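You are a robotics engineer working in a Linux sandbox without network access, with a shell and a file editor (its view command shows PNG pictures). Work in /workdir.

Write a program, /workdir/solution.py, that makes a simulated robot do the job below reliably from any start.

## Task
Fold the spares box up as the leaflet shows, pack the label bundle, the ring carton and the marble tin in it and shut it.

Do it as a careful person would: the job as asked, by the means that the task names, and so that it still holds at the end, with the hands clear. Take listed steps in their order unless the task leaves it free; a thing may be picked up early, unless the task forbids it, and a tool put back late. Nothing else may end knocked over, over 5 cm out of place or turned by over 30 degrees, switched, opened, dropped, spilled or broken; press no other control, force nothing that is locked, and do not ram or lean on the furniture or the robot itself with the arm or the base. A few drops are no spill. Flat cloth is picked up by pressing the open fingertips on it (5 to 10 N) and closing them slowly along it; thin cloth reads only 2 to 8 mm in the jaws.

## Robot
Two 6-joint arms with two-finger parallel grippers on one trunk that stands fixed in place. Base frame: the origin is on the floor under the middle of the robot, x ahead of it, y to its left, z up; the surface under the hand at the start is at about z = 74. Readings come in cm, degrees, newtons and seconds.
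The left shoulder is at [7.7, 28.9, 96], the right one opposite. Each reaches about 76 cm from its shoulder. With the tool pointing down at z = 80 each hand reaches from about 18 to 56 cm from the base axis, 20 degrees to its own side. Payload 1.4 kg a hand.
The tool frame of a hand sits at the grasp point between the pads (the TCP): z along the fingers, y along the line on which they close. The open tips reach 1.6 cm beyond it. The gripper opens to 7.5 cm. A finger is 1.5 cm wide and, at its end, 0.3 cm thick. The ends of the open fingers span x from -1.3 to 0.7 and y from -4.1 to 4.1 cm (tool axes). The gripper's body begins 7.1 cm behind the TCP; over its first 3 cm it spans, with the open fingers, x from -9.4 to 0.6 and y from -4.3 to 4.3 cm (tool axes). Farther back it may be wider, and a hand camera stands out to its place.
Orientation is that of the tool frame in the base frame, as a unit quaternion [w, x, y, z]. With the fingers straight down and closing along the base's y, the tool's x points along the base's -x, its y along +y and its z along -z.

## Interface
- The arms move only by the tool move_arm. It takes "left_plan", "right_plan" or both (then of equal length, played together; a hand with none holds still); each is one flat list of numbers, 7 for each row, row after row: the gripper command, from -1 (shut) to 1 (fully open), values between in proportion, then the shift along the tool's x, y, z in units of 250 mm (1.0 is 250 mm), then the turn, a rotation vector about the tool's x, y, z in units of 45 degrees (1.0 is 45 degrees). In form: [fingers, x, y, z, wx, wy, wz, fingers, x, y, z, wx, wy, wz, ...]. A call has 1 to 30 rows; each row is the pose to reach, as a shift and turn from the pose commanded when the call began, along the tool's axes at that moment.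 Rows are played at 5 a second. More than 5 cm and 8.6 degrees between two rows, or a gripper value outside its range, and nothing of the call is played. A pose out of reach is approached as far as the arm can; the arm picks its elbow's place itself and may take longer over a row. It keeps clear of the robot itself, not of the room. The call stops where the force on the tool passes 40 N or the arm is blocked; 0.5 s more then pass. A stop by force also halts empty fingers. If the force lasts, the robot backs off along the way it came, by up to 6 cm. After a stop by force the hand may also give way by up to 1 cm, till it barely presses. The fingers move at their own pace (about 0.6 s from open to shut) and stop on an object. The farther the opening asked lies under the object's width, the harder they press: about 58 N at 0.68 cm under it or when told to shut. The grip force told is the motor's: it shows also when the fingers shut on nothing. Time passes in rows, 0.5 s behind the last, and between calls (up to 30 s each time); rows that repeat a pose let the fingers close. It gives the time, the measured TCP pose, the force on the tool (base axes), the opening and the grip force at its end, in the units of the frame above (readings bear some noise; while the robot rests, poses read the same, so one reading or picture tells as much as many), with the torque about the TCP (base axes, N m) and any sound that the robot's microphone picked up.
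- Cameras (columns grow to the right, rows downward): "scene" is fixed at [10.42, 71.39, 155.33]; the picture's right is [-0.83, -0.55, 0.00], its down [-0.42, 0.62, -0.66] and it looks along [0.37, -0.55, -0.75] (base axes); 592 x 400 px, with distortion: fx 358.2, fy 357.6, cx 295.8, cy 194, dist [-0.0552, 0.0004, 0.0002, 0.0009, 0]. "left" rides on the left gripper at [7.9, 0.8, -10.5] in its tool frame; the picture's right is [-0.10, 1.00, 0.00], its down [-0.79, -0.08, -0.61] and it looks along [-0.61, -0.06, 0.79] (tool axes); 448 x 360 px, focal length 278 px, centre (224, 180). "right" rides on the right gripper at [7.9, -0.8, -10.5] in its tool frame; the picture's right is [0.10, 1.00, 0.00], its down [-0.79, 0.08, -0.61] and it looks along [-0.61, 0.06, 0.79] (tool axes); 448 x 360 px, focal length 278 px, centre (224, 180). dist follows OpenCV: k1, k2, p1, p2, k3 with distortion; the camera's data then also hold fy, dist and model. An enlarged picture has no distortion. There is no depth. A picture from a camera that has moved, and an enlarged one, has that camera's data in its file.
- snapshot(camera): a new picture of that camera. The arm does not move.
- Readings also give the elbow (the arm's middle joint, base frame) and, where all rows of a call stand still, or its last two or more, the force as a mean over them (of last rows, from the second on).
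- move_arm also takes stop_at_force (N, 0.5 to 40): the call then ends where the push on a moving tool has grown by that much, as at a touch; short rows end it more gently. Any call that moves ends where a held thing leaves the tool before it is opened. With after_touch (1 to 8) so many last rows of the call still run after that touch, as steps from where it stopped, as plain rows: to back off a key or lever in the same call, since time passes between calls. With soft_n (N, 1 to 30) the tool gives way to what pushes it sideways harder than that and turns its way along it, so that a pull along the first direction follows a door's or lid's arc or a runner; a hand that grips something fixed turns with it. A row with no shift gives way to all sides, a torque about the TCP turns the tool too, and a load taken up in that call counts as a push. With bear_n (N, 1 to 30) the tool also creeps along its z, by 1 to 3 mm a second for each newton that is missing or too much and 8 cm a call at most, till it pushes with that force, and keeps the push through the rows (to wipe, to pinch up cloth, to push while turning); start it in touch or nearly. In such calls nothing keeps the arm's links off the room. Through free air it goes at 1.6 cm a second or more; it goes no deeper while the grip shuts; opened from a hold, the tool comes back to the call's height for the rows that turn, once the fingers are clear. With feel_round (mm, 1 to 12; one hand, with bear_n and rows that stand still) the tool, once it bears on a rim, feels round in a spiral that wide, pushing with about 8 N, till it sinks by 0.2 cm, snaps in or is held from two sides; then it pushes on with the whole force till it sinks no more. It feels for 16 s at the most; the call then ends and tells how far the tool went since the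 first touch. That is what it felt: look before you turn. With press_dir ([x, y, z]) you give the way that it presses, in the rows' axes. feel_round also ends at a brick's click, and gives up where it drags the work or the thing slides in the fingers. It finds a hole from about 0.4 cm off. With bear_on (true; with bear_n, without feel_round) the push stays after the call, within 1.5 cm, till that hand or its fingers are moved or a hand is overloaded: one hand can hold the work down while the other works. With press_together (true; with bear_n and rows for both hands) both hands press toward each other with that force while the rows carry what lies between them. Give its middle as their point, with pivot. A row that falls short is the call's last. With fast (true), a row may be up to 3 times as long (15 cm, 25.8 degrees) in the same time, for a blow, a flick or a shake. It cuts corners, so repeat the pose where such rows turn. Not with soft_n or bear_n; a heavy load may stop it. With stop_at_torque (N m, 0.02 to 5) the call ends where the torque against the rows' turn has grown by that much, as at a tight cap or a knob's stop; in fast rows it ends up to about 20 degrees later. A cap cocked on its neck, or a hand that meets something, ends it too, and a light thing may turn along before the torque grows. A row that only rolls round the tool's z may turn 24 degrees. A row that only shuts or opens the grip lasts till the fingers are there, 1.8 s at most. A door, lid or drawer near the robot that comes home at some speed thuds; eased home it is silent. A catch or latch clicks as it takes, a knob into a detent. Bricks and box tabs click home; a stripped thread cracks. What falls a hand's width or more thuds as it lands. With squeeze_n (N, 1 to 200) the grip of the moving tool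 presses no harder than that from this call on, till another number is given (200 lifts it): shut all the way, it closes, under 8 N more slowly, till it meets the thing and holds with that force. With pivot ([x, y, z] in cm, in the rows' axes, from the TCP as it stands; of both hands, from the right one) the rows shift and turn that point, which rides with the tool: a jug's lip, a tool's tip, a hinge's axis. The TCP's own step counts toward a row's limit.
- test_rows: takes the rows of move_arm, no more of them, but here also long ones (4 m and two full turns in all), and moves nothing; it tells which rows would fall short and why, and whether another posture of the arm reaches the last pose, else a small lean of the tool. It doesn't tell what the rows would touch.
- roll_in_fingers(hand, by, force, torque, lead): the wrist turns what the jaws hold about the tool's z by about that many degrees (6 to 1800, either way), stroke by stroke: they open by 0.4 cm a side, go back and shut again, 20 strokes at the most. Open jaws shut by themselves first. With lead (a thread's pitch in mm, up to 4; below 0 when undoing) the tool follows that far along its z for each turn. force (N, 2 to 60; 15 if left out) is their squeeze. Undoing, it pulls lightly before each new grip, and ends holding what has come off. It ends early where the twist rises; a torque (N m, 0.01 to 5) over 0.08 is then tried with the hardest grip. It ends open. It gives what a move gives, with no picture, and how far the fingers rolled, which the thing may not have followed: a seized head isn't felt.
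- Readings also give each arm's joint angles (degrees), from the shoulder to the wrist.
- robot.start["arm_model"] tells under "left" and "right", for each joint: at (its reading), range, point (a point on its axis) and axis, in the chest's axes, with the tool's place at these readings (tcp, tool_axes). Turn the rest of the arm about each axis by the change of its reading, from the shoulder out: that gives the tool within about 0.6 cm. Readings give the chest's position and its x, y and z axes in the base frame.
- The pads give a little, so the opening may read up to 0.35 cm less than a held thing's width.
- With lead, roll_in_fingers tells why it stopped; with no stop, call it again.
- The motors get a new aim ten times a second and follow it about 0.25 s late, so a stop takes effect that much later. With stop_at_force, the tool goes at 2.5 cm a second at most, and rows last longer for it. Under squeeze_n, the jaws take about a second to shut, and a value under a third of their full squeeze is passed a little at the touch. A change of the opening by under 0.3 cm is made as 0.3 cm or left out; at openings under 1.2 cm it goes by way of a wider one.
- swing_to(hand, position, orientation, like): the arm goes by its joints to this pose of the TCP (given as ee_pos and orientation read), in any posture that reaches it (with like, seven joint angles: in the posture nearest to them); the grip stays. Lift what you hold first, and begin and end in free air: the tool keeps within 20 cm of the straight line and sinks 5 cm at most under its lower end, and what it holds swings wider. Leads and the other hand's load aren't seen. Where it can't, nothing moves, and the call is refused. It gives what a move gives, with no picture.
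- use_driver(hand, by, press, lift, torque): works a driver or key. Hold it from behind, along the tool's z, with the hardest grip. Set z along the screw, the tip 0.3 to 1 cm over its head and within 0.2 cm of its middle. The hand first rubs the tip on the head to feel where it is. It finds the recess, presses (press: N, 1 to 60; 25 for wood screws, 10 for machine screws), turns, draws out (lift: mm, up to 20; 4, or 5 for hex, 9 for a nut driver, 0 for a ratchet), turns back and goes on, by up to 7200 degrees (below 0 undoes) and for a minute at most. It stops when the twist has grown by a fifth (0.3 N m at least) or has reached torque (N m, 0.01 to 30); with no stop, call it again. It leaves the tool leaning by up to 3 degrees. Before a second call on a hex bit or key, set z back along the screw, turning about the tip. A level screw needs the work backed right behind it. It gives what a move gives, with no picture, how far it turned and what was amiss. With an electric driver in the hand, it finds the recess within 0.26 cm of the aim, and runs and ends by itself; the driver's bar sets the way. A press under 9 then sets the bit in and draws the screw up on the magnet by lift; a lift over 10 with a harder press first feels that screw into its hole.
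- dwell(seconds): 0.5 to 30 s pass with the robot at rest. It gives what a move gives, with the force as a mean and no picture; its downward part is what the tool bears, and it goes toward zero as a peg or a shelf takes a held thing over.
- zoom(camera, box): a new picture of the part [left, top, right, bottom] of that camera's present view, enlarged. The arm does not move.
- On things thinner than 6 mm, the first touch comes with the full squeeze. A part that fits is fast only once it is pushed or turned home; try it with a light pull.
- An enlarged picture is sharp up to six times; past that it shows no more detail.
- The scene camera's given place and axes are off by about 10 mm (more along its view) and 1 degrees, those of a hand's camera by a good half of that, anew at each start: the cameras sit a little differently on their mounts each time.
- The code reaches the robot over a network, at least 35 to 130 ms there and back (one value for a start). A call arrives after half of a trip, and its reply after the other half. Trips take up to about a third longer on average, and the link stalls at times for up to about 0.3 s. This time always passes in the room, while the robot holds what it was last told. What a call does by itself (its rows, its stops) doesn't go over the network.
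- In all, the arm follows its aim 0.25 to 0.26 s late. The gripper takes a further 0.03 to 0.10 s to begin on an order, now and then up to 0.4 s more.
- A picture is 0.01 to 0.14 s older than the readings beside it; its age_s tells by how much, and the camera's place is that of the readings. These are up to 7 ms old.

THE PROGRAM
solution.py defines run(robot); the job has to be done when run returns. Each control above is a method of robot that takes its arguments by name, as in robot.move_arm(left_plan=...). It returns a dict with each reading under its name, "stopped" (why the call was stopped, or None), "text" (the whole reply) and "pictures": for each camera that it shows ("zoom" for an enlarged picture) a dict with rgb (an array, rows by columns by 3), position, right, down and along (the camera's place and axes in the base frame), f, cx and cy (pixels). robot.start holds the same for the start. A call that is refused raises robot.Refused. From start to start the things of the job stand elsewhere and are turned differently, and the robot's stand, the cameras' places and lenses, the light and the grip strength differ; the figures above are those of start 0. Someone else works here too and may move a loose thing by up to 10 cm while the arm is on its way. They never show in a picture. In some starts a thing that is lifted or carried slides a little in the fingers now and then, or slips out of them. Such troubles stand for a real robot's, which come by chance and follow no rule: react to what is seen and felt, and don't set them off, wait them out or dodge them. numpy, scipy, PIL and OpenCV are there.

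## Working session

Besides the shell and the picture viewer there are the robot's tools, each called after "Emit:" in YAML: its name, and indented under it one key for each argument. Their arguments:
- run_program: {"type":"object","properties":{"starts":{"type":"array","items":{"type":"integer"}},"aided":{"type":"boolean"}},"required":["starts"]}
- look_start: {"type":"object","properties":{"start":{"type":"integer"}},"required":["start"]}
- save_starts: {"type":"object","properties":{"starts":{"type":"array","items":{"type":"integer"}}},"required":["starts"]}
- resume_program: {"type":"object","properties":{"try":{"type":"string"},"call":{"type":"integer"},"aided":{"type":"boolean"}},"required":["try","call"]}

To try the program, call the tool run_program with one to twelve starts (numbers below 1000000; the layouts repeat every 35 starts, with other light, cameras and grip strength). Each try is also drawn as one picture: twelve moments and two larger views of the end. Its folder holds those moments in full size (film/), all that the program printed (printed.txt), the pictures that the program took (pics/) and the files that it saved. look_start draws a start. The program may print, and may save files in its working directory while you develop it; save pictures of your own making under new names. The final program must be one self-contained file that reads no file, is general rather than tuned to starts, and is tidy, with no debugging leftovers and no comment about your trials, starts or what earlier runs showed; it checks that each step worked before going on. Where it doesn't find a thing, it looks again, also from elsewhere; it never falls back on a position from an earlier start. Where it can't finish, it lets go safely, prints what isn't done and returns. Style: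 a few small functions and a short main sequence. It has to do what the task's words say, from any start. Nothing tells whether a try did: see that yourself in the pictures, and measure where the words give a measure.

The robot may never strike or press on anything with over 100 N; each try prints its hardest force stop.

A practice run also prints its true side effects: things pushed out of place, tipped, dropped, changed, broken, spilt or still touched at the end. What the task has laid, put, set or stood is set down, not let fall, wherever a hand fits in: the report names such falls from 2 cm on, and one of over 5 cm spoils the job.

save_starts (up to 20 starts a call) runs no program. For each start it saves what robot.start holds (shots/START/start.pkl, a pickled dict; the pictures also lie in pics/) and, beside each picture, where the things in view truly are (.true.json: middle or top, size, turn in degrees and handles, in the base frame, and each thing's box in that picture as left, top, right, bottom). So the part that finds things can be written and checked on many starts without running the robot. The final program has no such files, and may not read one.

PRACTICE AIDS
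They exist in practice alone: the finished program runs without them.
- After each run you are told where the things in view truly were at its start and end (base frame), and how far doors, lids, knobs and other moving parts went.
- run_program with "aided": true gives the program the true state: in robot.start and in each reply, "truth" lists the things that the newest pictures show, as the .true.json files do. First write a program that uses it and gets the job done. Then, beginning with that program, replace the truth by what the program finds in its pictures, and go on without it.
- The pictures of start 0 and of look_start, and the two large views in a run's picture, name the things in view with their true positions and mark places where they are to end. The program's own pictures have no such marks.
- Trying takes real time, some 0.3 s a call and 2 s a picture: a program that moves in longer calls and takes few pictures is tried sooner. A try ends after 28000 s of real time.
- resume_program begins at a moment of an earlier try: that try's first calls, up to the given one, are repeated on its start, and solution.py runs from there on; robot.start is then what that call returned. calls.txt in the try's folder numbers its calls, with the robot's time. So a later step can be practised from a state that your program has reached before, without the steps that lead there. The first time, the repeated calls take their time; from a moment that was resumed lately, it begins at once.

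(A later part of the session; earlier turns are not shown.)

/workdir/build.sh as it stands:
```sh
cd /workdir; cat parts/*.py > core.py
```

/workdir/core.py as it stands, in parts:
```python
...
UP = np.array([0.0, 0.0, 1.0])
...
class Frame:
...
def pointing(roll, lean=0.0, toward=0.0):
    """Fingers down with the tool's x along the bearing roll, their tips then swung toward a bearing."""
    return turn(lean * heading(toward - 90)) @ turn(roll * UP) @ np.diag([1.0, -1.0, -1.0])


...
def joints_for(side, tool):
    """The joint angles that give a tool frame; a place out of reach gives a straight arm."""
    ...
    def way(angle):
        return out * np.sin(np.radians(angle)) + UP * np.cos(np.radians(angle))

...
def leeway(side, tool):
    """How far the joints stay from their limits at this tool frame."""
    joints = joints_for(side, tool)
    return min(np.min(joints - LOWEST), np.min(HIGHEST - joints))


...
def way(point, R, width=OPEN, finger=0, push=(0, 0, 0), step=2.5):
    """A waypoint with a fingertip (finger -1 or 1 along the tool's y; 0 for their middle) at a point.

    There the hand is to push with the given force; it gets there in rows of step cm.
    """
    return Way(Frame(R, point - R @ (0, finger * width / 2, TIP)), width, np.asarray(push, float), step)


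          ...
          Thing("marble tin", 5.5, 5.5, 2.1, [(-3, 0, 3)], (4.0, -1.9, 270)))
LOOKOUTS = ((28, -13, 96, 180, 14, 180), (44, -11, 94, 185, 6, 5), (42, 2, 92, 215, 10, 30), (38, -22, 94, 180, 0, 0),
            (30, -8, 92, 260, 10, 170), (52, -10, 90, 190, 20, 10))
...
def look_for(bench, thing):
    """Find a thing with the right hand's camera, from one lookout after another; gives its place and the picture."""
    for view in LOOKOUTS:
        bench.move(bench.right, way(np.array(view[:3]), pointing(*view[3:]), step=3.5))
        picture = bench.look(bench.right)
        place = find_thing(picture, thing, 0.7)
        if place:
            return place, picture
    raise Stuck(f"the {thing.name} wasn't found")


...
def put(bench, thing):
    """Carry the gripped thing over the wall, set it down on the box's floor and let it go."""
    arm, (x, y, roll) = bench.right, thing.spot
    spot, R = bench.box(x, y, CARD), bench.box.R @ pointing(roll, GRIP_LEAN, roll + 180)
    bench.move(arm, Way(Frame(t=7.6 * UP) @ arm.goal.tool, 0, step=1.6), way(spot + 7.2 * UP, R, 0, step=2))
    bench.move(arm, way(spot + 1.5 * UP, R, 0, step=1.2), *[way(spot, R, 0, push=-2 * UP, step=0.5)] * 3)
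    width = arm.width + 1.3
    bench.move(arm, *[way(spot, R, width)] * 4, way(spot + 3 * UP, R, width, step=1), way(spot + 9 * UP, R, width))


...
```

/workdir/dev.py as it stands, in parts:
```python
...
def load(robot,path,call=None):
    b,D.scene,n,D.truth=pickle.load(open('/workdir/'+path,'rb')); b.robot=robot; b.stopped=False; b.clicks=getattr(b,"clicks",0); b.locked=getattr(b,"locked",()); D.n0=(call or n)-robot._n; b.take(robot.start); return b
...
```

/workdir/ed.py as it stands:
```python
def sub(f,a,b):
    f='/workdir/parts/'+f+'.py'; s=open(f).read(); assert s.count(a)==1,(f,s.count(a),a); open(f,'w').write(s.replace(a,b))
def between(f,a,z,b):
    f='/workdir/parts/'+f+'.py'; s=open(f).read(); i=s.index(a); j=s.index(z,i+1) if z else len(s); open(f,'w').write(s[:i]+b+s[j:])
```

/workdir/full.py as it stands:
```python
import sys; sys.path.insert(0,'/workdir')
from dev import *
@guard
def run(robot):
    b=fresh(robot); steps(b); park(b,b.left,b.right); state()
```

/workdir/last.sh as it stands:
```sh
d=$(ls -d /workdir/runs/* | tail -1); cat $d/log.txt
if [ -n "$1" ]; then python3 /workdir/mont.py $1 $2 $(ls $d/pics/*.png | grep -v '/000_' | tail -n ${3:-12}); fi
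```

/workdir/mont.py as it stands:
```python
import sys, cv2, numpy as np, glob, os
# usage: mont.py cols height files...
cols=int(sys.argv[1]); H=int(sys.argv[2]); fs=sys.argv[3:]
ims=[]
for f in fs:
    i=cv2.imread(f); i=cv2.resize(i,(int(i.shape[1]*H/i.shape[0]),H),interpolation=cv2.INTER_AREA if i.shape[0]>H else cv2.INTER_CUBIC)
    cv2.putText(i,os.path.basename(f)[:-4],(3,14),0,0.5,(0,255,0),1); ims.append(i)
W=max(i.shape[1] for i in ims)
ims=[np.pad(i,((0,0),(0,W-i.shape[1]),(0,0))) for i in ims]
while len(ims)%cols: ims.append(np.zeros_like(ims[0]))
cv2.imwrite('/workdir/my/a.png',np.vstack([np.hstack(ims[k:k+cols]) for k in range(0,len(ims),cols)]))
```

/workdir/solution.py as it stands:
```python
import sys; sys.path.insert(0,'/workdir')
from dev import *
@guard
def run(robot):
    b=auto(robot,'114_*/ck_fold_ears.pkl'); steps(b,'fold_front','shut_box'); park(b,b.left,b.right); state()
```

```bash
cd /workdir; ./last.sh | cut -c1-170 | sed -n '151,260p'
```

```text
378 put r -0.5,3.8,0.5 e-0.5,-0.4,0.2 F-2,-1,7 w3.7 
379 put r 0.2,4.2,9.4 e0.2,0.0,0.2 F0,-0,-1 w5.0 
382 survey m584 38.0,3.9,-1.0
383 place_in_ r -3.0,-2.2,10.6 e0.0,-0.2,-0.4 F-4,-4,-1 w7.5 
  find label 38.1,8.1,177.9 true 39.6,7.7,75.2,-2.0,0.0
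385 place_in_ r -3.2,-2.2,11.0 e-0.2,-0.2,-0.0 F1,1,-2 w7.5 
  find ring  None true 56.3,-11.7,75.0,104.0,0.0
388 look_for r -9.1,-16.8,21.9 e0.6,0.2,-0.1 F4,1,1 w7.5 
  find ring  None true 56.3,-11.7,75.0,104.0,0.0
390 look_for r 6.3,-14.9,19.8 e0.1,-0.1,-0.2 F-5,-2,-2 w7.5 
  find ring  55.1,-11.7,106.6 true 56.3,-11.7,75.0,104.0,0.0
  target 55.1,-14.7
392 look_clos r 16.8,-15.4,10.8 e0.2,0.2,-0.2 F-4,-2,-1 w7.5 
  find ring  55.3,-11.8,106.8 true 56.3,-11.7,75.0,104.0,0.0
394 slide r 17.3,-15.5,0.4 e-1.0,-0.5,-1.7 F-3,-1,1 w4.9 
395 slide r 18.1,-18.7,-0.1 e-0.1,-0.7,-0.4 F5,4,4 w4.7 
396 slide r 17.8,-18.7,7.1 e-0.3,0.0,-0.8 F-1,0,-2 w4.7 
SOUND heard: thud
397 look_for r -9.3,-16.9,21.8 e0.4,0.1,-0.2 F3,1,1 w7.5 
  find ring  40.5,-13.6,53.9 true 42.0,-13.6,75.0,52.0,0.0
399 look_clos r 0.5,-19.9,10.3 e-0.7,-0.3,-0.2 F1,1,0 w7.5 
  find ring  40.6,-13.9,52.5 true 42.0,-13.6,75.0,52.0,0.0
401 pick r 2.1,-18.2,-0.1 e-0.7,-0.4,-0.1 F-1,-1,6 w7.2 
402 pick r 2.1,-18.2,-0.1 e-0.7,-0.4,-0.1 F-5,-2,6 w7.2 
403 grip r 2.9,-17.6,-0.0 e0.1,0.1,-0.0 F-2,-1,2 w4.8 
404 grip r 2.9,-17.7,-0.0 e0.0,0.1,-0.0 F-3,-2,1 w4.5 
405 put r -4.3,-1.7,7.2 e-0.2,0.0,-0.3 F-3,-2,0 w4.5 
406 put r -4.6,-2.1,0.4 e-0.5,-0.4,0.1 F-1,-2,7 w4.5 
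407 put r -3.9,-1.6,9.3 e0.2,0.1,0.0 F0,-1,-2 w5.8 [39.2,4.1 -2] 
410 survey m560 38.0,3.7,-1.0
411 place_in_ r -3.0,-2.2,10.7 e0.0,-0.2,-0.3 F-4,-5,-2 w7.5 
  find ring  33.8,2.0,179.4 true 35.2,1.9,75.3,-2.0,0.0
413 place_in_ r -3.0,-2.0,11.1 e-0.0,0.0,0.1 F-1,-2,-0 w7.5 
  find marbl None true 31.5,-22.4,75.0,92.0,0.0
416 look_for r -8.9,-16.7,21.8 e0.8,0.2,-0.2 F3,1,1 w7.5 
  find marbl 30.3,-22.7,-30.0 true 31.5,-22.4,75.0,92.0,0.0
418 look_clos r -7.5,-29.5,10.4 e-0.3,-0.2,-0.1 F2,1,-0 w7.5 
  find marbl 30.3,-22.8,15.0 true 31.5,-22.4,75.0,92.0,0.0
420 pick r -8.3,-26.9,0.0 e-1.0,-0.2,0.0 F-2,-2,11 w7.5 
421 pick r -8.3,-26.8,0.1 e-1.0,-0.2,0.1 F-6,-1,8 w7.5 
422 grip r -7.5,-26.8,-0.0 e-0.2,-0.1,-0.0 F-3,-1,5 w5.4 
423 put r 3.8,-2.1,7.2 e-0.2,-0.2,-0.3 F-5,-3,-1 w5.4 
424 put r 3.5,-2.3,0.2 e-0.5,-0.4,-0.1 F1,-1,6 w5.4 
425 put r 4.2,-1.6,9.4 e0.2,0.3,0.2 F-0,-0,-2 w6.7 [39.3,4.1 -2] 
428 survey m594 38.2,3.9,-1.0
429 place_in_ r -3.1,-2.2,10.7 e-0.1,-0.2,-0.3 F-5,-4,-0 w7.5 
  find marbl 41.9,1.9,15.0 true 43.2,1.6,75.3,91.0,0.0
CK pack_things 430
431 come_in r 10.1,-3.6,4.7 e-0.4,-0.4,-0.8 F1,-3,14 w0.0 [39.3,4.2 -2] 
433 shut_lid l -0.2,6.4,14.3 e-0.2,-0.2,0.0 F-4,3,1 w0.0 [39.3,4.1 -1] ld=11 bw=90
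434 shut_lid l -0.0,1.7,11.3 e-0.0,0.1,-0.1 F0,2,4 w0.0 ld=47
435 shut_lid r 10.3,-13.7,12.4 e0.1,-0.1,-0.3 F5,-0,-0 w0.0 
436 shut_lid l -0.2,1.1,9.2 e-0.2,-0.3,0.1 F0,1,3 w0.0 ld=62
437 shut_lid r -0.5,-6.4,10.2 e-0.5,-0.4,-0.4 F2,2,1 w5.0 ld=68
438 shut_lid l -0.3,8.2,4.1 e-0.3,-0.1,-0.1 F-1,0,2 w0.0 ld=68
439 shut_lid l -0.1,8.2,4.0 e-0.1,-0.1,-0.2 F-4,2,3 w0.0 r -0.5,-5.6,9.4 e-0.5,-0.1,-0.6 F4,2,0 w5.0 lf=61 ld=69
440 shut_lid l 0.0,8.2,4.2 e0.0,-0.2,-0.0 F-1,2,1 w0.0 r -0.7,-5.0,9.0 e-0.7,0.0,-0.7 F3,-0,1 w5.0 lf=73 ld=70
441 shut_lid l 0.0,8.1,4.2 e0.0,-0.2,0.0 F2,4,-2 w0.0 r -0.7,-4.7,8.4 e-0.7,-0.0,-0.8 F3,-0,1 w4.6 lf=84 ld=72
442 shut_lid l -0.0,8.1,4.2 e-0.0,-0.2,-0.0 F3,6,1 w0.0 r -0.7,-4.6,8.4 e-0.7,-0.3,-0.2 F1,-4,6 w4.6 lf=86
443 shut_lid l -0.0,8.2,4.2 e-0.0,-0.1,-0.0 F2,5,1 w0.0 r -0.7,-4.2,7.8 e-0.7,0.2,0.1 F-1,-5,3 w4.6 lf=98 bw=88 ld=75
444 shut_lid l -0.0,8.2,4.2 e-0.0,-0.1,-0.0 F2,3,-0 w0.0 r -0.7,-4.3,6.5 e-0.7,0.4,-0.4 F0,-4,2 w4.6 lf=101 ld=81
445 shut_lid l -0.2,8.1,4.3 e-0.2,-0.3,0.1 F3,1,-1 w0.0 r -0.3,-6.7,7.4 e-0.3,0.1,-0.4 F-2,-1,2 w5.6 [39.3,3.2 0] bw=87 lf=93 ld=82 rbe=89 lbe=89
446 shut_lid l -0.2,8.1,4.3 e-0.2,-0.3,0.1 F3,1,-1 w0.0 r -0.5,-7.4,5.8 e-0.5,-0.3,-1.0 F-1,0,3 w5.6 lf=89 ld=90
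447 shut_lid l -0.2,8.1,4.2 e-0.2,-0.2,0.0 F0,1,-1 w0.0 r -0.5,-7.6,4.7 e-0.5,-0.5,-1.0 F1,0,6 w5.6 bw=89 lf=86 ld=94 rbe=91 lbe=91
448 shut_lid l -0.2,8.1,4.3 e-0.2,-0.3,0.1 F-1,0,-1 w0.0 r -0.5,-7.5,4.7 e-0.5,-0.4,-0.4 F2,3,5 w5.6 lf=85 rbe=90 lbe=90
449 shut_lid l -0.1,8.0,4.4 e-0.1,-0.3,0.2 F-0,1,-1 w0.0 r -0.5,-7.5,4.6 e-0.5,-0.4,-0.3 F1,1,10 w5.6 
450 shut_lid l -0.2,10.2,4.2 e-0.2,-0.1,0.0 F1,0,-1 w0.0 r -0.5,-7.5,4.7 e-0.5,-0.3,-0.2 F-3,-3,5 w5.6 
451 shut_lid r -0.1,-7.2,6.7 e-0.1,-0.2,-0.4 F-0,-0,-2 w5.6 
452 let_go l -0.2,12.9,13.9 e0.0,-0.1,-0.1 F4,0,-1 w0.0 r -0.0,-17.3,13.9 e-0.1,-0.3,-0.1 F4,2,0 w5.6 
  pic ls=90
455 survey m325 38.0,3.1,1.0 back=88(-2) lid=95(-4) flap=85(+1)
CK shut_box 455
 {'iw': 91, 'lfe': 90, 'bw': 88, 'wt': 88, 'ls': 90, 'fw': 90, 'ld': 95, 'rs': 90, 'rbe': 90, 'rlw': 99, 'lf': 85, 'rfe': 90, 'lbe': 90, 'llw': 98}
```

View /workdir/runs/120_start1/film.png

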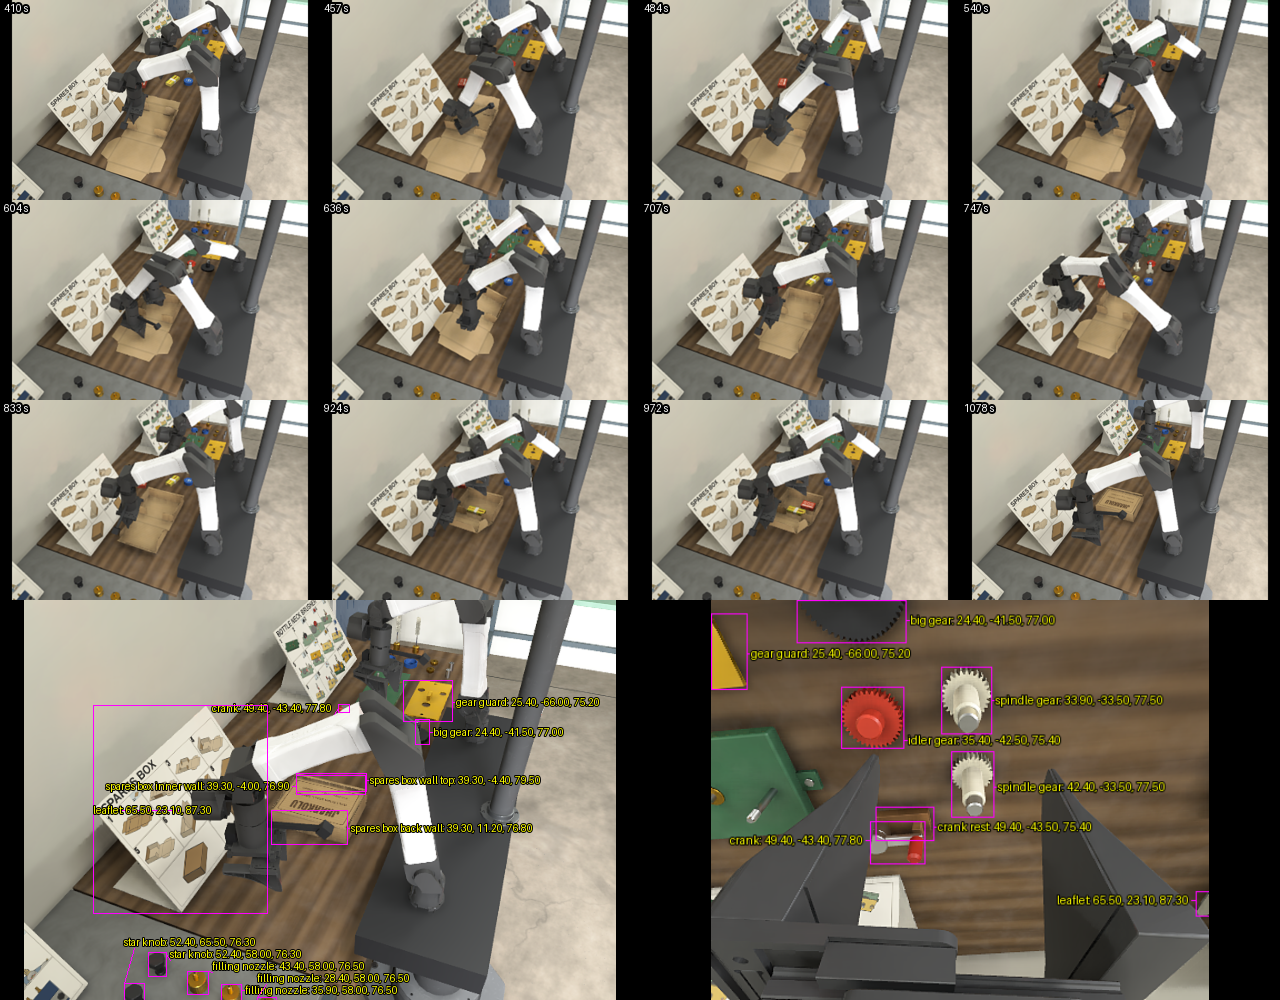

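```bash
cd /workdir; grep -nE "^ *(36[3-9]|370)\b" runs/120_start1/calls.txt | cut -c1-200; ls runs/120_start1/pics | tail -32 | tr '\n' ' '; python3 - <<'E'
import pickle,numpy as np,cv2
P=pickle.load(open('runs/120_start1/pics.pkl','rb'))
S=[p for p in P if 362<=p['n']<=373]
print([p['n'] for p in S])
im=[p['pic']['rgb'] for p in S][:6]
cv2.imwrite('my/a.png',np.vstack([np.hstack(im[:3]),np.hstack(im[3:6])])[...,::-1])
E
```

```text
363:363 888.1 s move_arm
364:364 889.9 s move_arm
365:365 890.0 s snapshot
366:366 891.7 s move_arm
367:367 891.7 s snapshot
368:368 893.4 s move_arm
369:369 893.5 s snapshot
370:370 895.6 s move_arm
446_right.json 446_right.png 448_right.json 448_right.png 450_right.json 450_right.png 455_right.json 455_right.png 457_right.json 457_right.png 466_left.json 466_left.png 467_right.json 467_right.png 470_right.json 470_right.png 472_right.json 472_right.png 475_right.json 475_right.png 477_right.json 477_right.png 485_left.json 485_left.png 486_right.json 486_right.png 488_right.json 488_right.png 513_left.json 513_left.png 514_right.json 514_right.png [362, 365, 367, 369, 371, 373]
```

View /workdir/my/a.png

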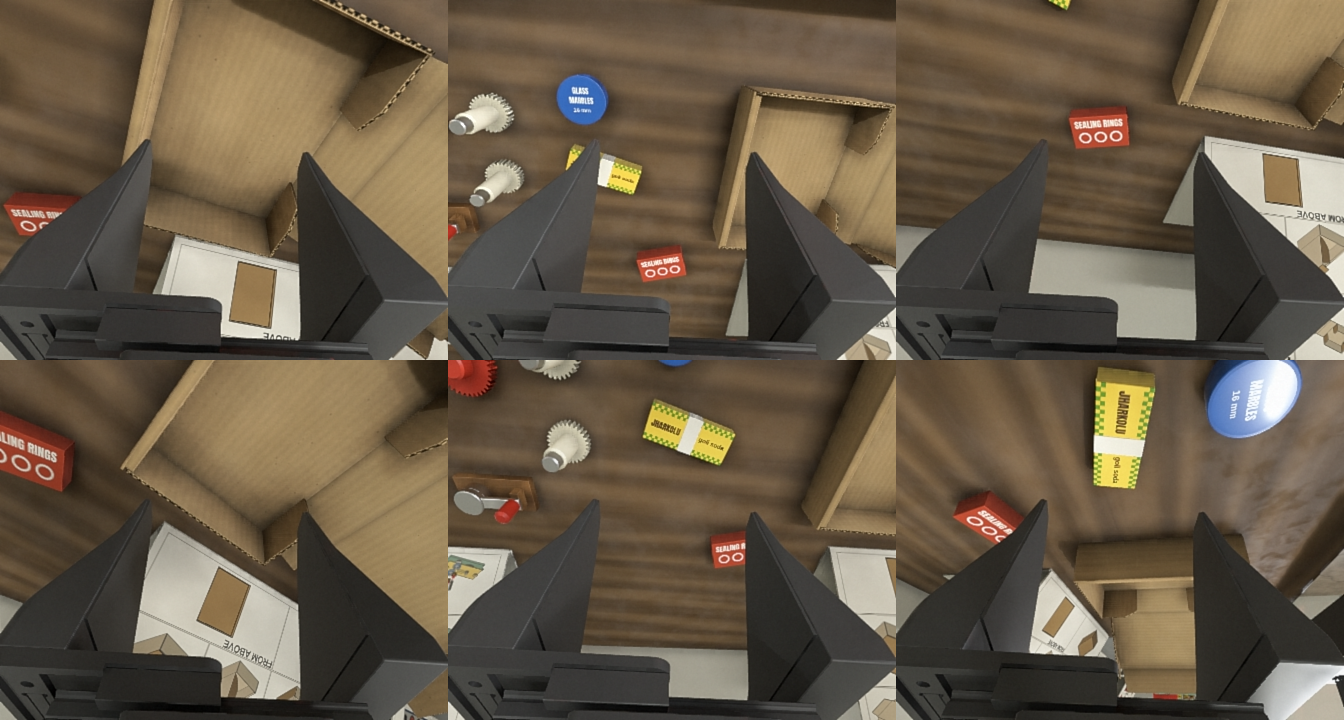

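```bash
cd /workdir; python3 - <<'E'
from core import *
for v in (*LOOKOUTS,(40,-3,90,215,22,45),(38,-2,90,215,20,50)):
    t=way(np.array(v[:3]),pointing(*v[3:])).tool; print(v,joints_for('right',t).round(),round(leeway('right',t)))
E
python3 - <<'E'
from ed import *
sub('7_pack','''(42, 2, 92, 215, 10, 30), (38, -22, 94, 180, 0, 0),''','''(38, -22, 94, 180, 0, 0), (38, -2, 90, 215, 20, 50),''')
sub('7_pack','''pointing(*view[3:]), step=3.5))''','''pointing(*view[3:]), step=3.5), squeeze_n=200)''')
sub('7_pack','''way(spot + 9 * UP, R, width))''','''way(spot + 9 * UP, R, width), squeeze_n=200)''')
E
sh build.sh; cp full.py solution.py
```

```text
(28, -13, 96, 180, 14, 180) [29. 21. 85. 87.  7. 28.] 1
(44, -11, 94, 185, 6, 5) [25. 41. 54. 80. -2. 20.] 8
(42, 2, 92, 215, 10, 30) [42. 57. 30. 84. -2.  7.] 4
(38, -22, 94, 180, 0, 0) [12. 22. 83. 74.  0. 12.] 14
(30, -8, 92, 260, 10, 170) [ 43.  26.  83.  77.   8. -38.] 11
(52, -10, 90, 190, 20, 10) [24. 44. 58. 59. -5. 13.] 29
(40, -3, 90, 215, 22, 45) [37. 25. 89. 44.  3.  3.] 44
(38, -2, 90, 215, 20, 50) [39. 25. 89. 47.  4.  5.] 41
```

Emit:
run_program:
  starts: [0,2,3,4,5,6,7,8,9,11,13,14]
  aided: true

```text
start 0: the program ran to its end; ended at 683 s after 273 calls; force stops 0; side effects: none; picture: runs/121_start0/film.png
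truly, at the start (base frame, cm): spares box middle [41.7, 13.0, 74.1], turned 29.0 degrees; label bundle middle [62.3, -26.2, 74.9], turned 152.0 degrees; spares box inside top [41.7, 13.2, 74.3], turned 29.0 degrees; ring carton middle [43.5, -22.5, 75.0], turned 95.0 degrees; marble tin middle [30.0, -28.0, 75.0], turned -134.0 degrees; spares box left side middle [30.6, 6.8, 74.1], turned to 0.0 degrees (shut 90.0, open 0.0); spindle gear middle [43.9, -33.5, 77.5], turned -90.0 degrees; spares box left back ear middle [25.4, 15.9, 74.1], turned to 0.0 degrees (shut 90.0, open 0.0); spares box back wall middle [36.6, 22.3, 74.1], turned to -0.0 degrees (shut 90.0, open 0.0); big gear middle [34.4, -41.5, 77.0], turned -90.0 degrees; spares box left front ear middle [35.7, -2.4, 74.1], turned to -0.0 degrees (shut 90.0, open 0.0); spares box front wall middle [46.9, 3.8, 74.1], turned to -0.0 degrees (shut 90.0, open 0.0); spindle gear middle [52.4, -33.5, 77.5], turned -90.0 degrees; spares box left lid wing middle [21.3, 25.6, 74.1], turned to 0.0 degrees (shut 90.0, open 0.0); spares box wall top middle [48.4, 1.2, 74.1], turned to -0.0 degrees (shut 90.0, open 0.0); idler gear middle [45.4, -42.5, 75.4], turned -90.0 degrees
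truly, at the end (base frame, cm): spares box middle [37.5, 18.2, 74.2], turned 0.0 degrees; label bundle middle [62.3, -26.2, 74.9], turned 152.0 degrees; spares box inside top [37.5, 18.4, 74.3], turned 0.0 degrees; marble tin middle [30.0, -28.0, 75.0], turned -134.0 degrees; spares box inner wall middle [37.5, 10.8, 81.6], turned to 4.0 degrees (shut 90.0, open 0.0); spares box wall top middle [37.5, 8.8, 79.5], turned to 57.2 degrees (shut 90.0, open 0.0); spares box front wall middle [37.5, 9.4, 76.7], turned to 71.3 degrees (shut 90.0, open 0.0); spares box left front ear middle [29.1, 11.3, 77.6], turned to 101.5 degrees (shut 90.0, open 0.0); spares box lid middle [37.6, 38.8, 74.1], turned to 0.0 degrees (shut 90.0, open 0.0); spares box right front ear middle [45.9, 11.2, 77.6], turned to 101.7 degrees (shut 90.0, open 0.0); spares box left back ear middle [29.2, 25.8, 77.7], turned to 89.5 degrees (shut 90.0, open 0.0); spares box back wall middle [37.5, 28.8, 74.1], turned to -0.0 degrees (shut 90.0, open 0.0); spares box right back ear middle [45.9, 25.5, 77.7], turned to 94.1 degrees (shut 90.0, open 0.0); spares box left lid wing middle [25.8, 39.2, 74.2], turned to 0.1 degrees (shut 90.0, open 0.0); spares box right lid wing middle [49.3, 39.1, 74.2], turned to 0.2 degrees (shut 90.0, open 0.0); spares box lid flap middle [37.6, 48.4, 74.2], turned to 0.0 degrees (shut 90.0, open 0.0)
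truly, parts that move: spares box left side turns from 90 (shut) to 0 (open) degrees: 0 at the start, 0 to 157.6 on the way, 69.7 at the end; spares box left back ear turns from 90 (shut) to 0 (open) degrees: 0 at the start, -66 to 162.2 on the way, 89.5 at the end; spares box back wall turns from 90 (shut) to 0 (open) degrees: -0 at the start, -0.1 to 0.4 on the way, -0 at the end; spares box left front ear turns from 90 (shut) to 0 (open) degrees: -0 at the start, -66 to 170.8 on the way, 101.5 at the end; spares box front wall turns from 90 (shut) to 0 (open) degrees: -0 at the start, -0 to 129.8 on the way, 71.3 at the end; spares box left lid wing turns from 90 (shut) to 0 (open) degrees: 0 at the start, 0 to 0.1 on the way, 0.1 at the end; spares box wall top turns from 90 (shut) to 0 (open) degrees: -0 at the start, -0.1 to 102.7 on the way, 57.2 at the end; spares box lid turns from 90 (shut) to 0 (open) degrees: -0 at the start, -0 to 0.1 on the way, 0 at the end
A step was broken off: the inner wall has caught on something
A step was broken off: the inner wall has caught on something
A step was broken off: the inner wall has caught on something
A step was broken off: the inner wall has caught on something

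start 2: the program ran to its end; ended at 851 s after 365 calls; force stops 0; side effects: none; picture: runs/121_start2/film.png
truly, at the start (base frame, cm): spares box middle [47.1, 8.2, 74.1], turned 19.0 degrees; label bundle middle [72.2, -13.6, 74.9], turned -3.0 degrees; spares box inside top [47.0, 8.3, 74.3], turned 19.0 degrees; ring carton middle [49.9, -20.5, 75.0], turned 115.0 degrees; marble tin middle [38.3, -17.4, 75.0], turned -80.0 degrees; spares box left back ear middle [31.6, 13.9, 74.1], turned to 0.0 degrees (shut 90.0, open 0.0); spares box left side middle [35.0, 4.0, 74.1], turned to 0.0 degrees (shut 90.0, open 0.0); spares box left lid wing middle [29.2, 24.2, 74.1], turned to 0.0 degrees (shut 90.0, open 0.0); spares box back wall middle [43.6, 18.2, 74.1], turned to -0.0 degrees (shut 90.0, open 0.0); spares box lid middle [40.4, 27.7, 74.1], turned to -0.0 degrees (shut 90.0, open 0.0); spares box left front ear middle [38.4, -5.9, 74.1], turned to -0.0 degrees (shut 90.0, open 0.0); spindle gear middle [48.9, -28.5, 77.5], turned -90.0 degrees; big gear middle [39.4, -36.5, 77.0], turned -90.0 degrees; spares box lid flap middle [37.3, 36.7, 74.1], turned to 0.0 degrees (shut 90.0, open 0.0); spares box front wall middle [50.5, -1.9, 74.1], turned to -0.0 degrees (shut 90.0, open 0.0); spares box right back ear middle [55.8, 22.2, 74.1], turned to 0.0 degrees (shut 90.0, open 0.0)
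truly, at the end (base frame, cm): spares box middle [38.8, 15.0, 74.2], turned 4.0 degrees; label bundle middle [62.3, -16.0, 74.9], turned -4.0 degrees; spares box inside top [38.8, 15.2, 74.3], turned 4.0 degrees; ring carton middle [49.9, -20.5, 75.0], turned 115.0 degrees; marble tin middle [38.3, -17.4, 75.0], turned -80.0 degrees; spares box inner wall middle [39.4, 6.1, 80.1], turned to 72.5 degrees (shut 90.0, open 0.0); spares box wall top middle [39.6, 3.8, 78.7], turned to 31.4 degrees (shut 90.0, open 0.0); spares box front wall middle [39.5, 5.5, 76.2], turned to 51.7 degrees (shut 90.0, open 0.0); spares box left front ear middle [32.0, 6.8, 76.9], turned to 87.8 degrees (shut 90.0, open 0.0); spares box right front ear middle [47.0, 7.7, 77.2], turned to 85.0 degrees (shut 90.0, open 0.0); spares box lid middle [37.4, 35.6, 74.2], turned to -0.0 degrees (shut 90.0, open 0.0); spares box back wall middle [38.1, 25.5, 74.2], turned to 0.0 degrees (shut 90.0, open 0.0); spares box left back ear middle [31.0, 22.2, 76.9], turned to 87.2 degrees (shut 90.0, open 0.0); spares box right back ear middle [45.9, 22.9, 77.2], turned to 92.6 degrees (shut 90.0, open 0.0); spares box lid flap middle [36.7, 45.2, 74.2], turned to 0.0 degrees (shut 90.0, open 0.0); spares box left lid wing middle [25.6, 35.1, 74.2], turned to 0.0 degrees (shut 90.0, open 0.0)
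truly, parts that move: spares box left back ear turns from 90 (shut) to 0 (open) degrees: 0 at the start, -62.8 to 158.3 on the way, 87.2 at the end; spares box left side turns from 90 (shut) to 0 (open) degrees: 0 at the start, 0 to 156.5 on the way, 87.9 at the end; spares box left lid wing turns from 90 (shut) to 0 (open) degrees: 0 at the start, 0 to 0 on the way, 0 at the end; spares box back wall turns from 90 (shut) to 0 (open) degrees: -0 at the start, -0 to -0 on the way, 0 at the end; spares box lid turns from 90 (shut) to 0 (open) degrees: -0 at the start, -0 to -0 on the way, -0 at the end; spares box left front ear turns from 90 (shut) to 0 (open) degrees: -0 at the start, -62.8 to 155.8 on the way, 87.8 at the end; spares box lid flap turns from 90 (shut) to 0 (open) degrees: 0 at the start, 0 to 0 on the way, 0 at the end; spares box front wall turns from 90 (shut) to 0 (open) degrees: -0 at the start, -0.1 to 91.7 on the way, 51.7 at the end

start 3: the program ran to its end; ended at 257 s after 144 calls; force stops 0; side effects: none; picture: runs/121_start3/film.png
truly, at the start (base frame, cm): spares box middle [29.1, 19.1, 74.1], turned -3.0 degrees; label bundle middle [48.8, -14.5, 74.9], turned 178.0 degrees; spares box inside top [29.1, 19.2, 74.3], turned -3.0 degrees; ring carton middle [44.3, -6.4, 75.0], turned -85.0 degrees; marble tin middle [24.8, -12.3, 75.0], turned -108.0 degrees; spares box front wall middle [28.5, 8.5, 74.1], turned to -0.0 degrees (shut 90.0, open 0.0); spares box wall top middle [28.3, 5.5, 74.1], turned to -0.0 degrees (shut 90.0, open 0.0); spares box inner wall middle [28.2, 2.6, 74.1], turned to -0.0 degrees (shut 90.0, open 0.0); spares box right front ear middle [41.3, 7.9, 74.1], turned to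 -0.0 degrees (shut 90.0, open 0.0); spares box right side middle [41.9, 18.4, 74.1], turned to 0.0 degrees (shut 90.0, open 0.0); spares box left front ear middle [15.7, 9.3, 74.1], turned to -0.0 degrees (shut 90.0, open 0.0); spindle gear middle [33.9, -23.5, 77.5], turned -90.0 degrees; spares box left side middle [16.3, 19.8, 74.1], turned to 0.0 degrees (shut 90.0, open 0.0); spares box back wall middle [29.6, 29.6, 74.1], turned to -0.0 degrees (shut 90.0, open 0.0); spindle gear middle [42.4, -23.5, 77.5], turned -90.0 degrees; spares box right back ear middle [42.4, 28.9, 74.1], turned to 0.0 degrees (shut 90.0, open 0.0)
truly, at the end (base frame, cm): spares box middle [29.2, 15.0, 74.2], turned -3.0 degrees; label bundle middle [48.8, -14.5, 74.9], turned 178.0 degrees; spares box inside top [29.2, 15.2, 74.3], turned -3.0 degrees; ring carton middle [54.9, -5.8, 75.0], turned -83.0 degrees; spares box wall top middle [28.4, 1.5, 74.2], turned to -0.0 degrees (shut 90.0, open 0.0); spares box inner wall middle [28.2, -1.4, 74.2], turned to 0.0 degrees (shut 90.0, open 0.0); spares box front wall middle [28.6, 4.5, 74.2], turned to 0.0 degrees (shut 90.0, open 0.0); spares box lid middle [30.4, 35.6, 74.1], turned to 0.0 degrees (shut 90.0, open 0.0); spares box back wall middle [29.8, 25.6, 74.2], turned to -0.0 degrees (shut 90.0, open 0.0); spares box right front ear middle [41.3, 3.8, 74.2], turned to 0.0 degrees (shut 90.0, open 0.0); spares box right lid wing middle [42.1, 35.3, 74.2], turned to 0.0 degrees (shut 90.0, open 0.0); spares box lid flap middle [31.0, 45.2, 74.2], turned to 0.0 degrees (shut 90.0, open 0.0); spares box left lid wing middle [18.7, 36.6, 74.2], turned to 0.0 degrees (shut 90.0, open 0.0); spares box right back ear middle [42.6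, 24.8, 74.2], turned to 0.0 degrees (shut 90.0, open 0.0); spares box left front ear middle [15.8, 5.3, 74.2], turned to 0.0 degrees (shut 90.0, open 0.0); spares box left back ear middle [17.0, 26.3, 74.2], turned to 0.0 degrees (shut 90.0, open 0.0)
truly, parts that move: spares box front wall turns from 90 (shut) to 0 (open) degrees: -0 at the start, -0 to -0 on the way, 0 at the end; spares box wall top turns from 90 (shut) to 0 (open) degrees: -0 at the start, -0 to -0 on the way, -0 at the end; spares box inner wall turns from 90 (shut) to 0 (open) degrees: -0 at the start, -0 to -0 on the way, 0 at the end; spares box right front ear turns from 90 (shut) to 0 (open) degrees: -0 at the start, -0 to -0 on the way, 0 at the end; spares box right side turns from 90 (shut) to 0 (open) degrees: 0 at the start, 0 to 0 on the way, 0 at the end; spares box left front ear turns from 90 (shut) to 0 (open) degrees: -0 at the start, -0 to -0 on the way, 0 at the end; spares box left side turns from 90 (shut) to 0 (open) degrees: 0 at the start, 0 to 0 on the way, 0 at the end; spares box back wall turns from 90 (shut) to 0 (open) degrees: -0 at the start, -0 to -0 on the way, -0 at the end
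A step was broken off: a pose was out of reach
While taking the hands clear: a pose was out of reach
While taking the hands clear: a pose was out of reach
While taking the hands clear: a pose was out of reach
A step was broken off: a pose was out of reach
While taking the hands clear: a pose was out of reach
While taking the hands clear: a pose was out of reach
While taking the hands clear: a pose was out of reach
A step was broken off: a pose was out of reach
While taking the hands clear: a pose was out of reach
While taking the hands clear: a pose was out of reach
While taking the hands clear: a pose was out of reach
A step was broken off: a pose was out of reach
While taking the hands clear: a pose was out of reach
While taking the hands clear: a pose was out of reach
While taking the hands clear: a pose was out of reach

start 4: the program ran to its end; ended at 745 s after 293 calls; force stops 0; side effects: none; picture: runs/121_start4/film.png
truly, at the start (base frame, cm): spares box middle [45.4, 15.8, 74.1], turned 9.0 degrees; label bundle middle [56.2, -7.8, 74.9], turned -160.0 degrees; spares box inside top [45.3, 15.9, 74.3], turned 9.0 degrees; ring carton middle [46.5, -17.4, 75.0], turned -21.0 degrees; marble tin middle [37.4, -20.9, 75.0], turned -89.0 degrees; spares box back wall middle [43.7, 26.2, 74.1], turned to -0.0 degrees (shut 90.0, open 0.0); spares box left back ear middle [31.1, 24.2, 74.1], turned to 0.0 degrees (shut 90.0, open 0.0); spares box left side middle [32.7, 13.8, 74.1], turned to 0.0 degrees (shut 90.0, open 0.0); spares box left lid wing middle [30.5, 34.7, 74.1], turned to 0.0 degrees (shut 90.0, open 0.0); spares box lid middle [42.2, 36.1, 74.1], turned to 0.0 degrees (shut 90.0, open 0.0); spares box left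 front ear middle [34.3, 3.4, 74.1], turned to -0.0 degrees (shut 90.0, open 0.0); spares box front wall middle [47.0, 5.3, 74.1], turned to -0.0 degrees (shut 90.0, open 0.0); spares box right back ear middle [56.4, 28.1, 74.1], turned to 0.0 degrees (shut 90.0, open 0.0); spares box right side middle [58.0, 17.7, 74.1], turned to 0.0 degrees (shut 90.0, open 0.0); spares box wall top middle [47.4, 2.3, 74.1], turned to -0.0 degrees (shut 90.0, open 0.0); big gear middle [39.4, -36.5, 77.0], turned -90.0 degrees
truly, at the end (base frame, cm): spares box middle [37.4, 18.9, 74.2], turned -2.0 degrees; label bundle middle [56.2, -7.8, 74.9], turned -160.0 degrees; spares box inside top [37.4, 19.1, 74.3], turned -2.0 degrees; ring carton middle [46.5, -17.4, 75.0], turned -21.0 degrees; marble tin middle [37.4, -20.9, 75.0], turned -89.0 degrees; spares box inner wall middle [37.0, 11.0, 81.9], turned to 15.2 degrees (shut 90.0, open 0.0); spares box wall top middle [37.0, 9.3, 79.5], turned to 40.2 degrees (shut 90.0, open 0.0); spares box front wall middle [37.0, 10.1, 76.7], turned to 70.2 degrees (shut 90.0, open 0.0); spares box right front ear middle [45.0, 11.2, 77.4], turned to 93.7 degrees (shut 90.0, open 0.0); spares box left front ear middle [29.3, 11.8, 77.3], turned to 93.0 degrees (shut 90.0, open 0.0); spares box lid middle [38.2, 39.5, 74.1], turned to 0.0 degrees (shut 90.0, open 0.0); spares box left back ear middle [29.9, 26.8, 77.3], turned to 90.3 degrees (shut 90.0, open 0.0); spares box back wall middle [37.8, 29.5, 74.1], turned to -0.0 degrees (shut 90.0, open 0.0); spares box right back ear middle [45.6, 26.0, 77.4], turned to 91.7 degrees (shut 90.0, open 0.0); spares box left lid wing middle [26.5, 40.3, 74.2], turned to 0.0 degrees (shut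 90.0, open 0.0); spares box lid flap middle [38.6, 49.1, 74.2], turned to 0.0 degrees (shut 90.0, open 0.0)
truly, parts that move: spares box back wall turns from 90 (shut) to 0 (open) degrees: -0 at the start, -0.1 to -0 on the way, -0 at the end; spares box left back ear turns from 90 (shut) to 0 (open) degrees: 0 at the start, -69.2 to 163 on the way, 90.3 at the end; spares box left side turns from 90 (shut) to 0 (open) degrees: 0 at the start, -0.3 to 158.4 on the way, 79.7 at the end; spares box left lid wing turns from 90 (shut) to 0 (open) degrees: 0 at the start, 0 to 0 on the way, 0 at the end; spares box lid turns from 90 (shut) to 0 (open) degrees: 0 at the start, 0 to 0.1 on the way, 0 at the end; spares box left front ear turns from 90 (shut) to 0 (open) degrees: -0 at the start, -69.2 to 160.2 on the way, 93 at the end; spares box front wall turns from 90 (shut) to 0 (open) degrees: -0 at the start, -0 to 128.2 on the way, 70.2 at the end; spares box right back ear turns from 90 (shut) to 0 (open) degrees: 0 at the start, -21.1 to 166.1 on the way, 91.7 at the end
A step was broken off: the inner wall has caught on something
A step was broken off: the inner wall has caught on something
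A step was broken off: the inner wall has caught on something
A step was broken off: the inner wall has caught on something
A step was broken off: the inner wall has caught on something

start 5: the program ran to its end; ended at 406 s after 189 calls; force stops 0; side effects: none; picture: runs/121_start5/film.png
truly, at the start (base frame, cm): spares box middle [41.3, 19.2, 74.1], turned -17.0 degrees; label bundle middle [54.2, -3.9, 74.9], turned -26.0 degrees; spares box inside top [41.3, 19.3, 74.3], turned -17.0 degrees; ring carton middle [48.9, -16.1, 75.0], turned -152.0 degrees; marble tin middle [36.2, -11.9, 75.0], turned -176.0 degrees; spares box left front ear middle [25.9, 12.9, 74.1], turned to -0.0 degrees (shut 90.0, open 0.0); spares box left side middle [29.0, 23.0, 74.1], turned to 0.0 degrees (shut 90.0, open 0.0); spares box front wall middle [38.2, 9.1, 74.1], turned to -0.0 degrees (shut 90.0, open 0.0); spares box wall top middle [37.3, 6.2, 74.1], turned to -0.0 degrees (shut 90.0, open 0.0); spares box inner wall middle [36.4, 3.4, 74.1], turned to -0.0 degrees (shut 90.0, open 0.0); spares box left back ear middle [32.1, 33.0, 74.1], turned to 0.0 degrees (shut 90.0, open 0.0); spares box back wall middle [44.4, 29.3, 74.1], turned to -0.0 degrees (shut 90.0, open 0.0); spindle gear middle [43.9, -23.5, 77.5], turned -90.0 degrees; big gear middle [34.4, -31.5, 77.0], turned -90.0 degrees; spares box right front ear middle [50.4, 5.4, 74.1], turned to -0.0 degrees (shut 90.0, open 0.0); spares box right side middle [53.5, 15.4, 74.1], turned to 0.0 degrees (shut 90.0, open 0.0)
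truly, at the end (base frame, cm): spares box middle [37.8, 15.4, 74.2], turned 0.0 degrees; label bundle middle [57.0, -8.0, 74.9], turned -28.0 degrees; spares box inside top [37.8, 15.6, 74.3], turned 0.0 degrees; marble tin middle [36.2, -11.9, 75.0], turned -176.0 degrees; spares box wall top middle [37.6, 1.8, 74.2], turned to 0.1 degrees (shut 90.0, open 0.0); spares box inner wall middle [37.6, -1.1, 74.2], turned to -0.1 degrees (shut 90.0, open 0.0); spares box front wall middle [37.7, 4.8, 74.2], turned to -0.0 degrees (shut 90.0, open 0.0); spares box lid middle [37.9, 36.0, 74.1], turned to 0.0 degrees (shut 90.0, open 0.0); spares box right front ear middle [48.5, 4.8, 76.7], turned to -6.7 degrees (shut 90.0, open 0.0); spares box back wall middle [37.8, 26.0, 74.2], turned to 0.0 degrees (shut 90.0, open 0.0); spares box right back ear middle [48.7, 25.8, 76.7], turned to -6.7 degrees (shut 90.0, open 0.0); spares box left lid wing middle [26.2, 36.5, 74.2], turned to 0.0 degrees (shut 90.0, open 0.0); spares box lid flap middle [38.0, 45.6, 74.2], turned to 0.0 degrees (shut 90.0, open 0.0); spares box right lid wing middle [49.7, 36.3, 74.2], turned to 0.0 degrees (shut 90.0, open 0.0); spares box left front ear middle [24.9, 5.0, 74.2], turned to 0.0 degrees (shut 90.0, open 0.0); spares box left back ear middle [25.0, 26.0, 74.2], turned to 0.0 degrees (shut 90.0, open 0.0)
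truly, parts that move: spares box left front ear turns from 90 (shut) to 0 (open) degrees: -0 at the start, -0 to -0 on the way, 0 at the end; spares box left side turns from 90 (shut) to 0 (open) degrees: 0 at the start, 0 to 0 on the way, 0 at the end; spares box front wall turns from 90 (shut) to 0 (open) degrees: -0 at the start, -0 to -0 on the way, -0 at the end; spares box wall top turns from 90 (shut) to 0 (open) degrees: -0 at the start, -0.1 to 0.1 on the way, 0.1 at the end; spares box inner wall turns from 90 (shut) to 0 (open) degrees: -0 at the start, -0.1 to 0.1 on the way, -0.1 at the end; spares box left back ear turns from 90 (shut) to 0 (open) degrees: 0 at the start, 0 to 0 on the way, 0 at the end; spares box back wall turns from 90 (shut) to 0 (open) degrees: -0 at the start, -0 to -0 on the way, 0 at the end; spares box right front ear turns from 90 (shut) to 0 (open) degrees: -0 at the start, -21.1 to -0 on the way, -6.7 at the end
A step was broken off: a pose was out of reach
While taking the hands clear: a pose was out of reach
While taking the hands clear: a pose was out of reach
While taking the hands clear: a pose was out of reach
A step was broken off: a pose was out of reach
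While taking the hands clear: a pose was out of reach
While taking the hands clear: a pose was out of reach
While taking the hands clear: a pose was out of reach

start 6: the program ran to its end; ended at 844 s after 331 calls; force stops 0; side effects: none; picture: runs/121_start6/film.png
truly, at the start (base frame, cm): spares box middle [40.2, 6.3, 74.1], turned 14.0 degrees; label bundle middle [55.2, -16.8, 74.9], turned -139.0 degrees; spares box inside top [40.2, 6.4, 74.3], turned 14.0 degrees; ring carton middle [44.0, -24.4, 75.0], turned -12.0 degrees; marble tin middle [31.1, -27.8, 75.0], turned -100.0 degrees; spares box left side middle [27.8, 3.2, 74.1], turned to 0.0 degrees (shut 90.0, open 0.0); spares box left back ear middle [25.3, 13.4, 74.1], turned to 0.0 degrees (shut 90.0, open 0.0); spares box left front ear middle [30.3, -7.0, 74.1], turned to -0.0 degrees (shut 90.0, open 0.0); spares box inner wall middle [44.1, -9.8, 74.1], turned to -0.0 degrees (shut 90.0, open 0.0); spares box wall top middle [43.4, -6.9, 74.1], turned to -0.0 degrees (shut 90.0, open 0.0); spares box back wall middle [37.7, 16.5, 74.1], turned to -0.0 degrees (shut 90.0, open 0.0); spares box front wall middle [42.7, -4.0, 74.1], turned to -0.0 degrees (shut 90.0, open 0.0); spindle gear middle [43.9, -38.5, 77.5], turned -90.0 degrees; spares box left lid wing middle [23.8, 23.8, 74.1], turned to 0.0 degrees (shut 90.0, open 0.0); spares box lid middle [35.3, 26.3, 74.1], turned to -0.0 degrees (shut 90.0, open 0.0); spindle gear middle [52.4, -38.5, 77.5], turned -90.0 degrees
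truly, at the end (base frame, cm): spares box middle [36.6, 4.9, 74.2], turned 1.0 degrees; label bundle middle [55.2, -16.8, 74.9], turned -139.0 degrees; spares box inside top [36.6, 5.1, 74.3], turned 1.0 degrees; ring carton middle [44.0, -24.4, 75.0], turned -12.0 degrees; marble tin middle [31.1, -27.8, 75.0], turned -100.0 degrees; spares box wall top middle [36.8, -2.7, 79.5], turned to 87.0 degrees (shut 90.0, open 0.0); spares box front wall middle [36.8, -3.0, 76.8], turned to 89.5 degrees (shut 90.0, open 0.0); spares box inner wall middle [36.8, -2.3, 76.9], turned to 92.3 degrees (shut 90.0, open 0.0); spares box left front ear middle [29.5, -2.8, 76.8], turned to 89.6 degrees (shut 90.0, open 0.0); spares box lid flap middle [36.2, 35.1, 74.2], turned to 0.1 degrees (shut 90.0, open 0.0); spares box lid middle [36.3, 25.5, 74.2], turned to -0.1 degrees (shut 90.0, open 0.0); filling nozzle middle [38.4, 53.0, 76.5], turned -90.0 degrees; spares box left side middle [26.5, 4.8, 76.8], turned to 89.3 degrees (shut 90.0, open 0.0); spares box right side middle [46.8, 5.1, 76.8], turned to 89.3 degrees (shut 90.0, open 0.0); filling nozzle middle [45.9, 53.0, 76.5], turned -90.0 degrees; spares box left lid wing middle [24.6, 25.7, 74.1], turned to -0.5 degrees (shut 90.0, open 0.0)
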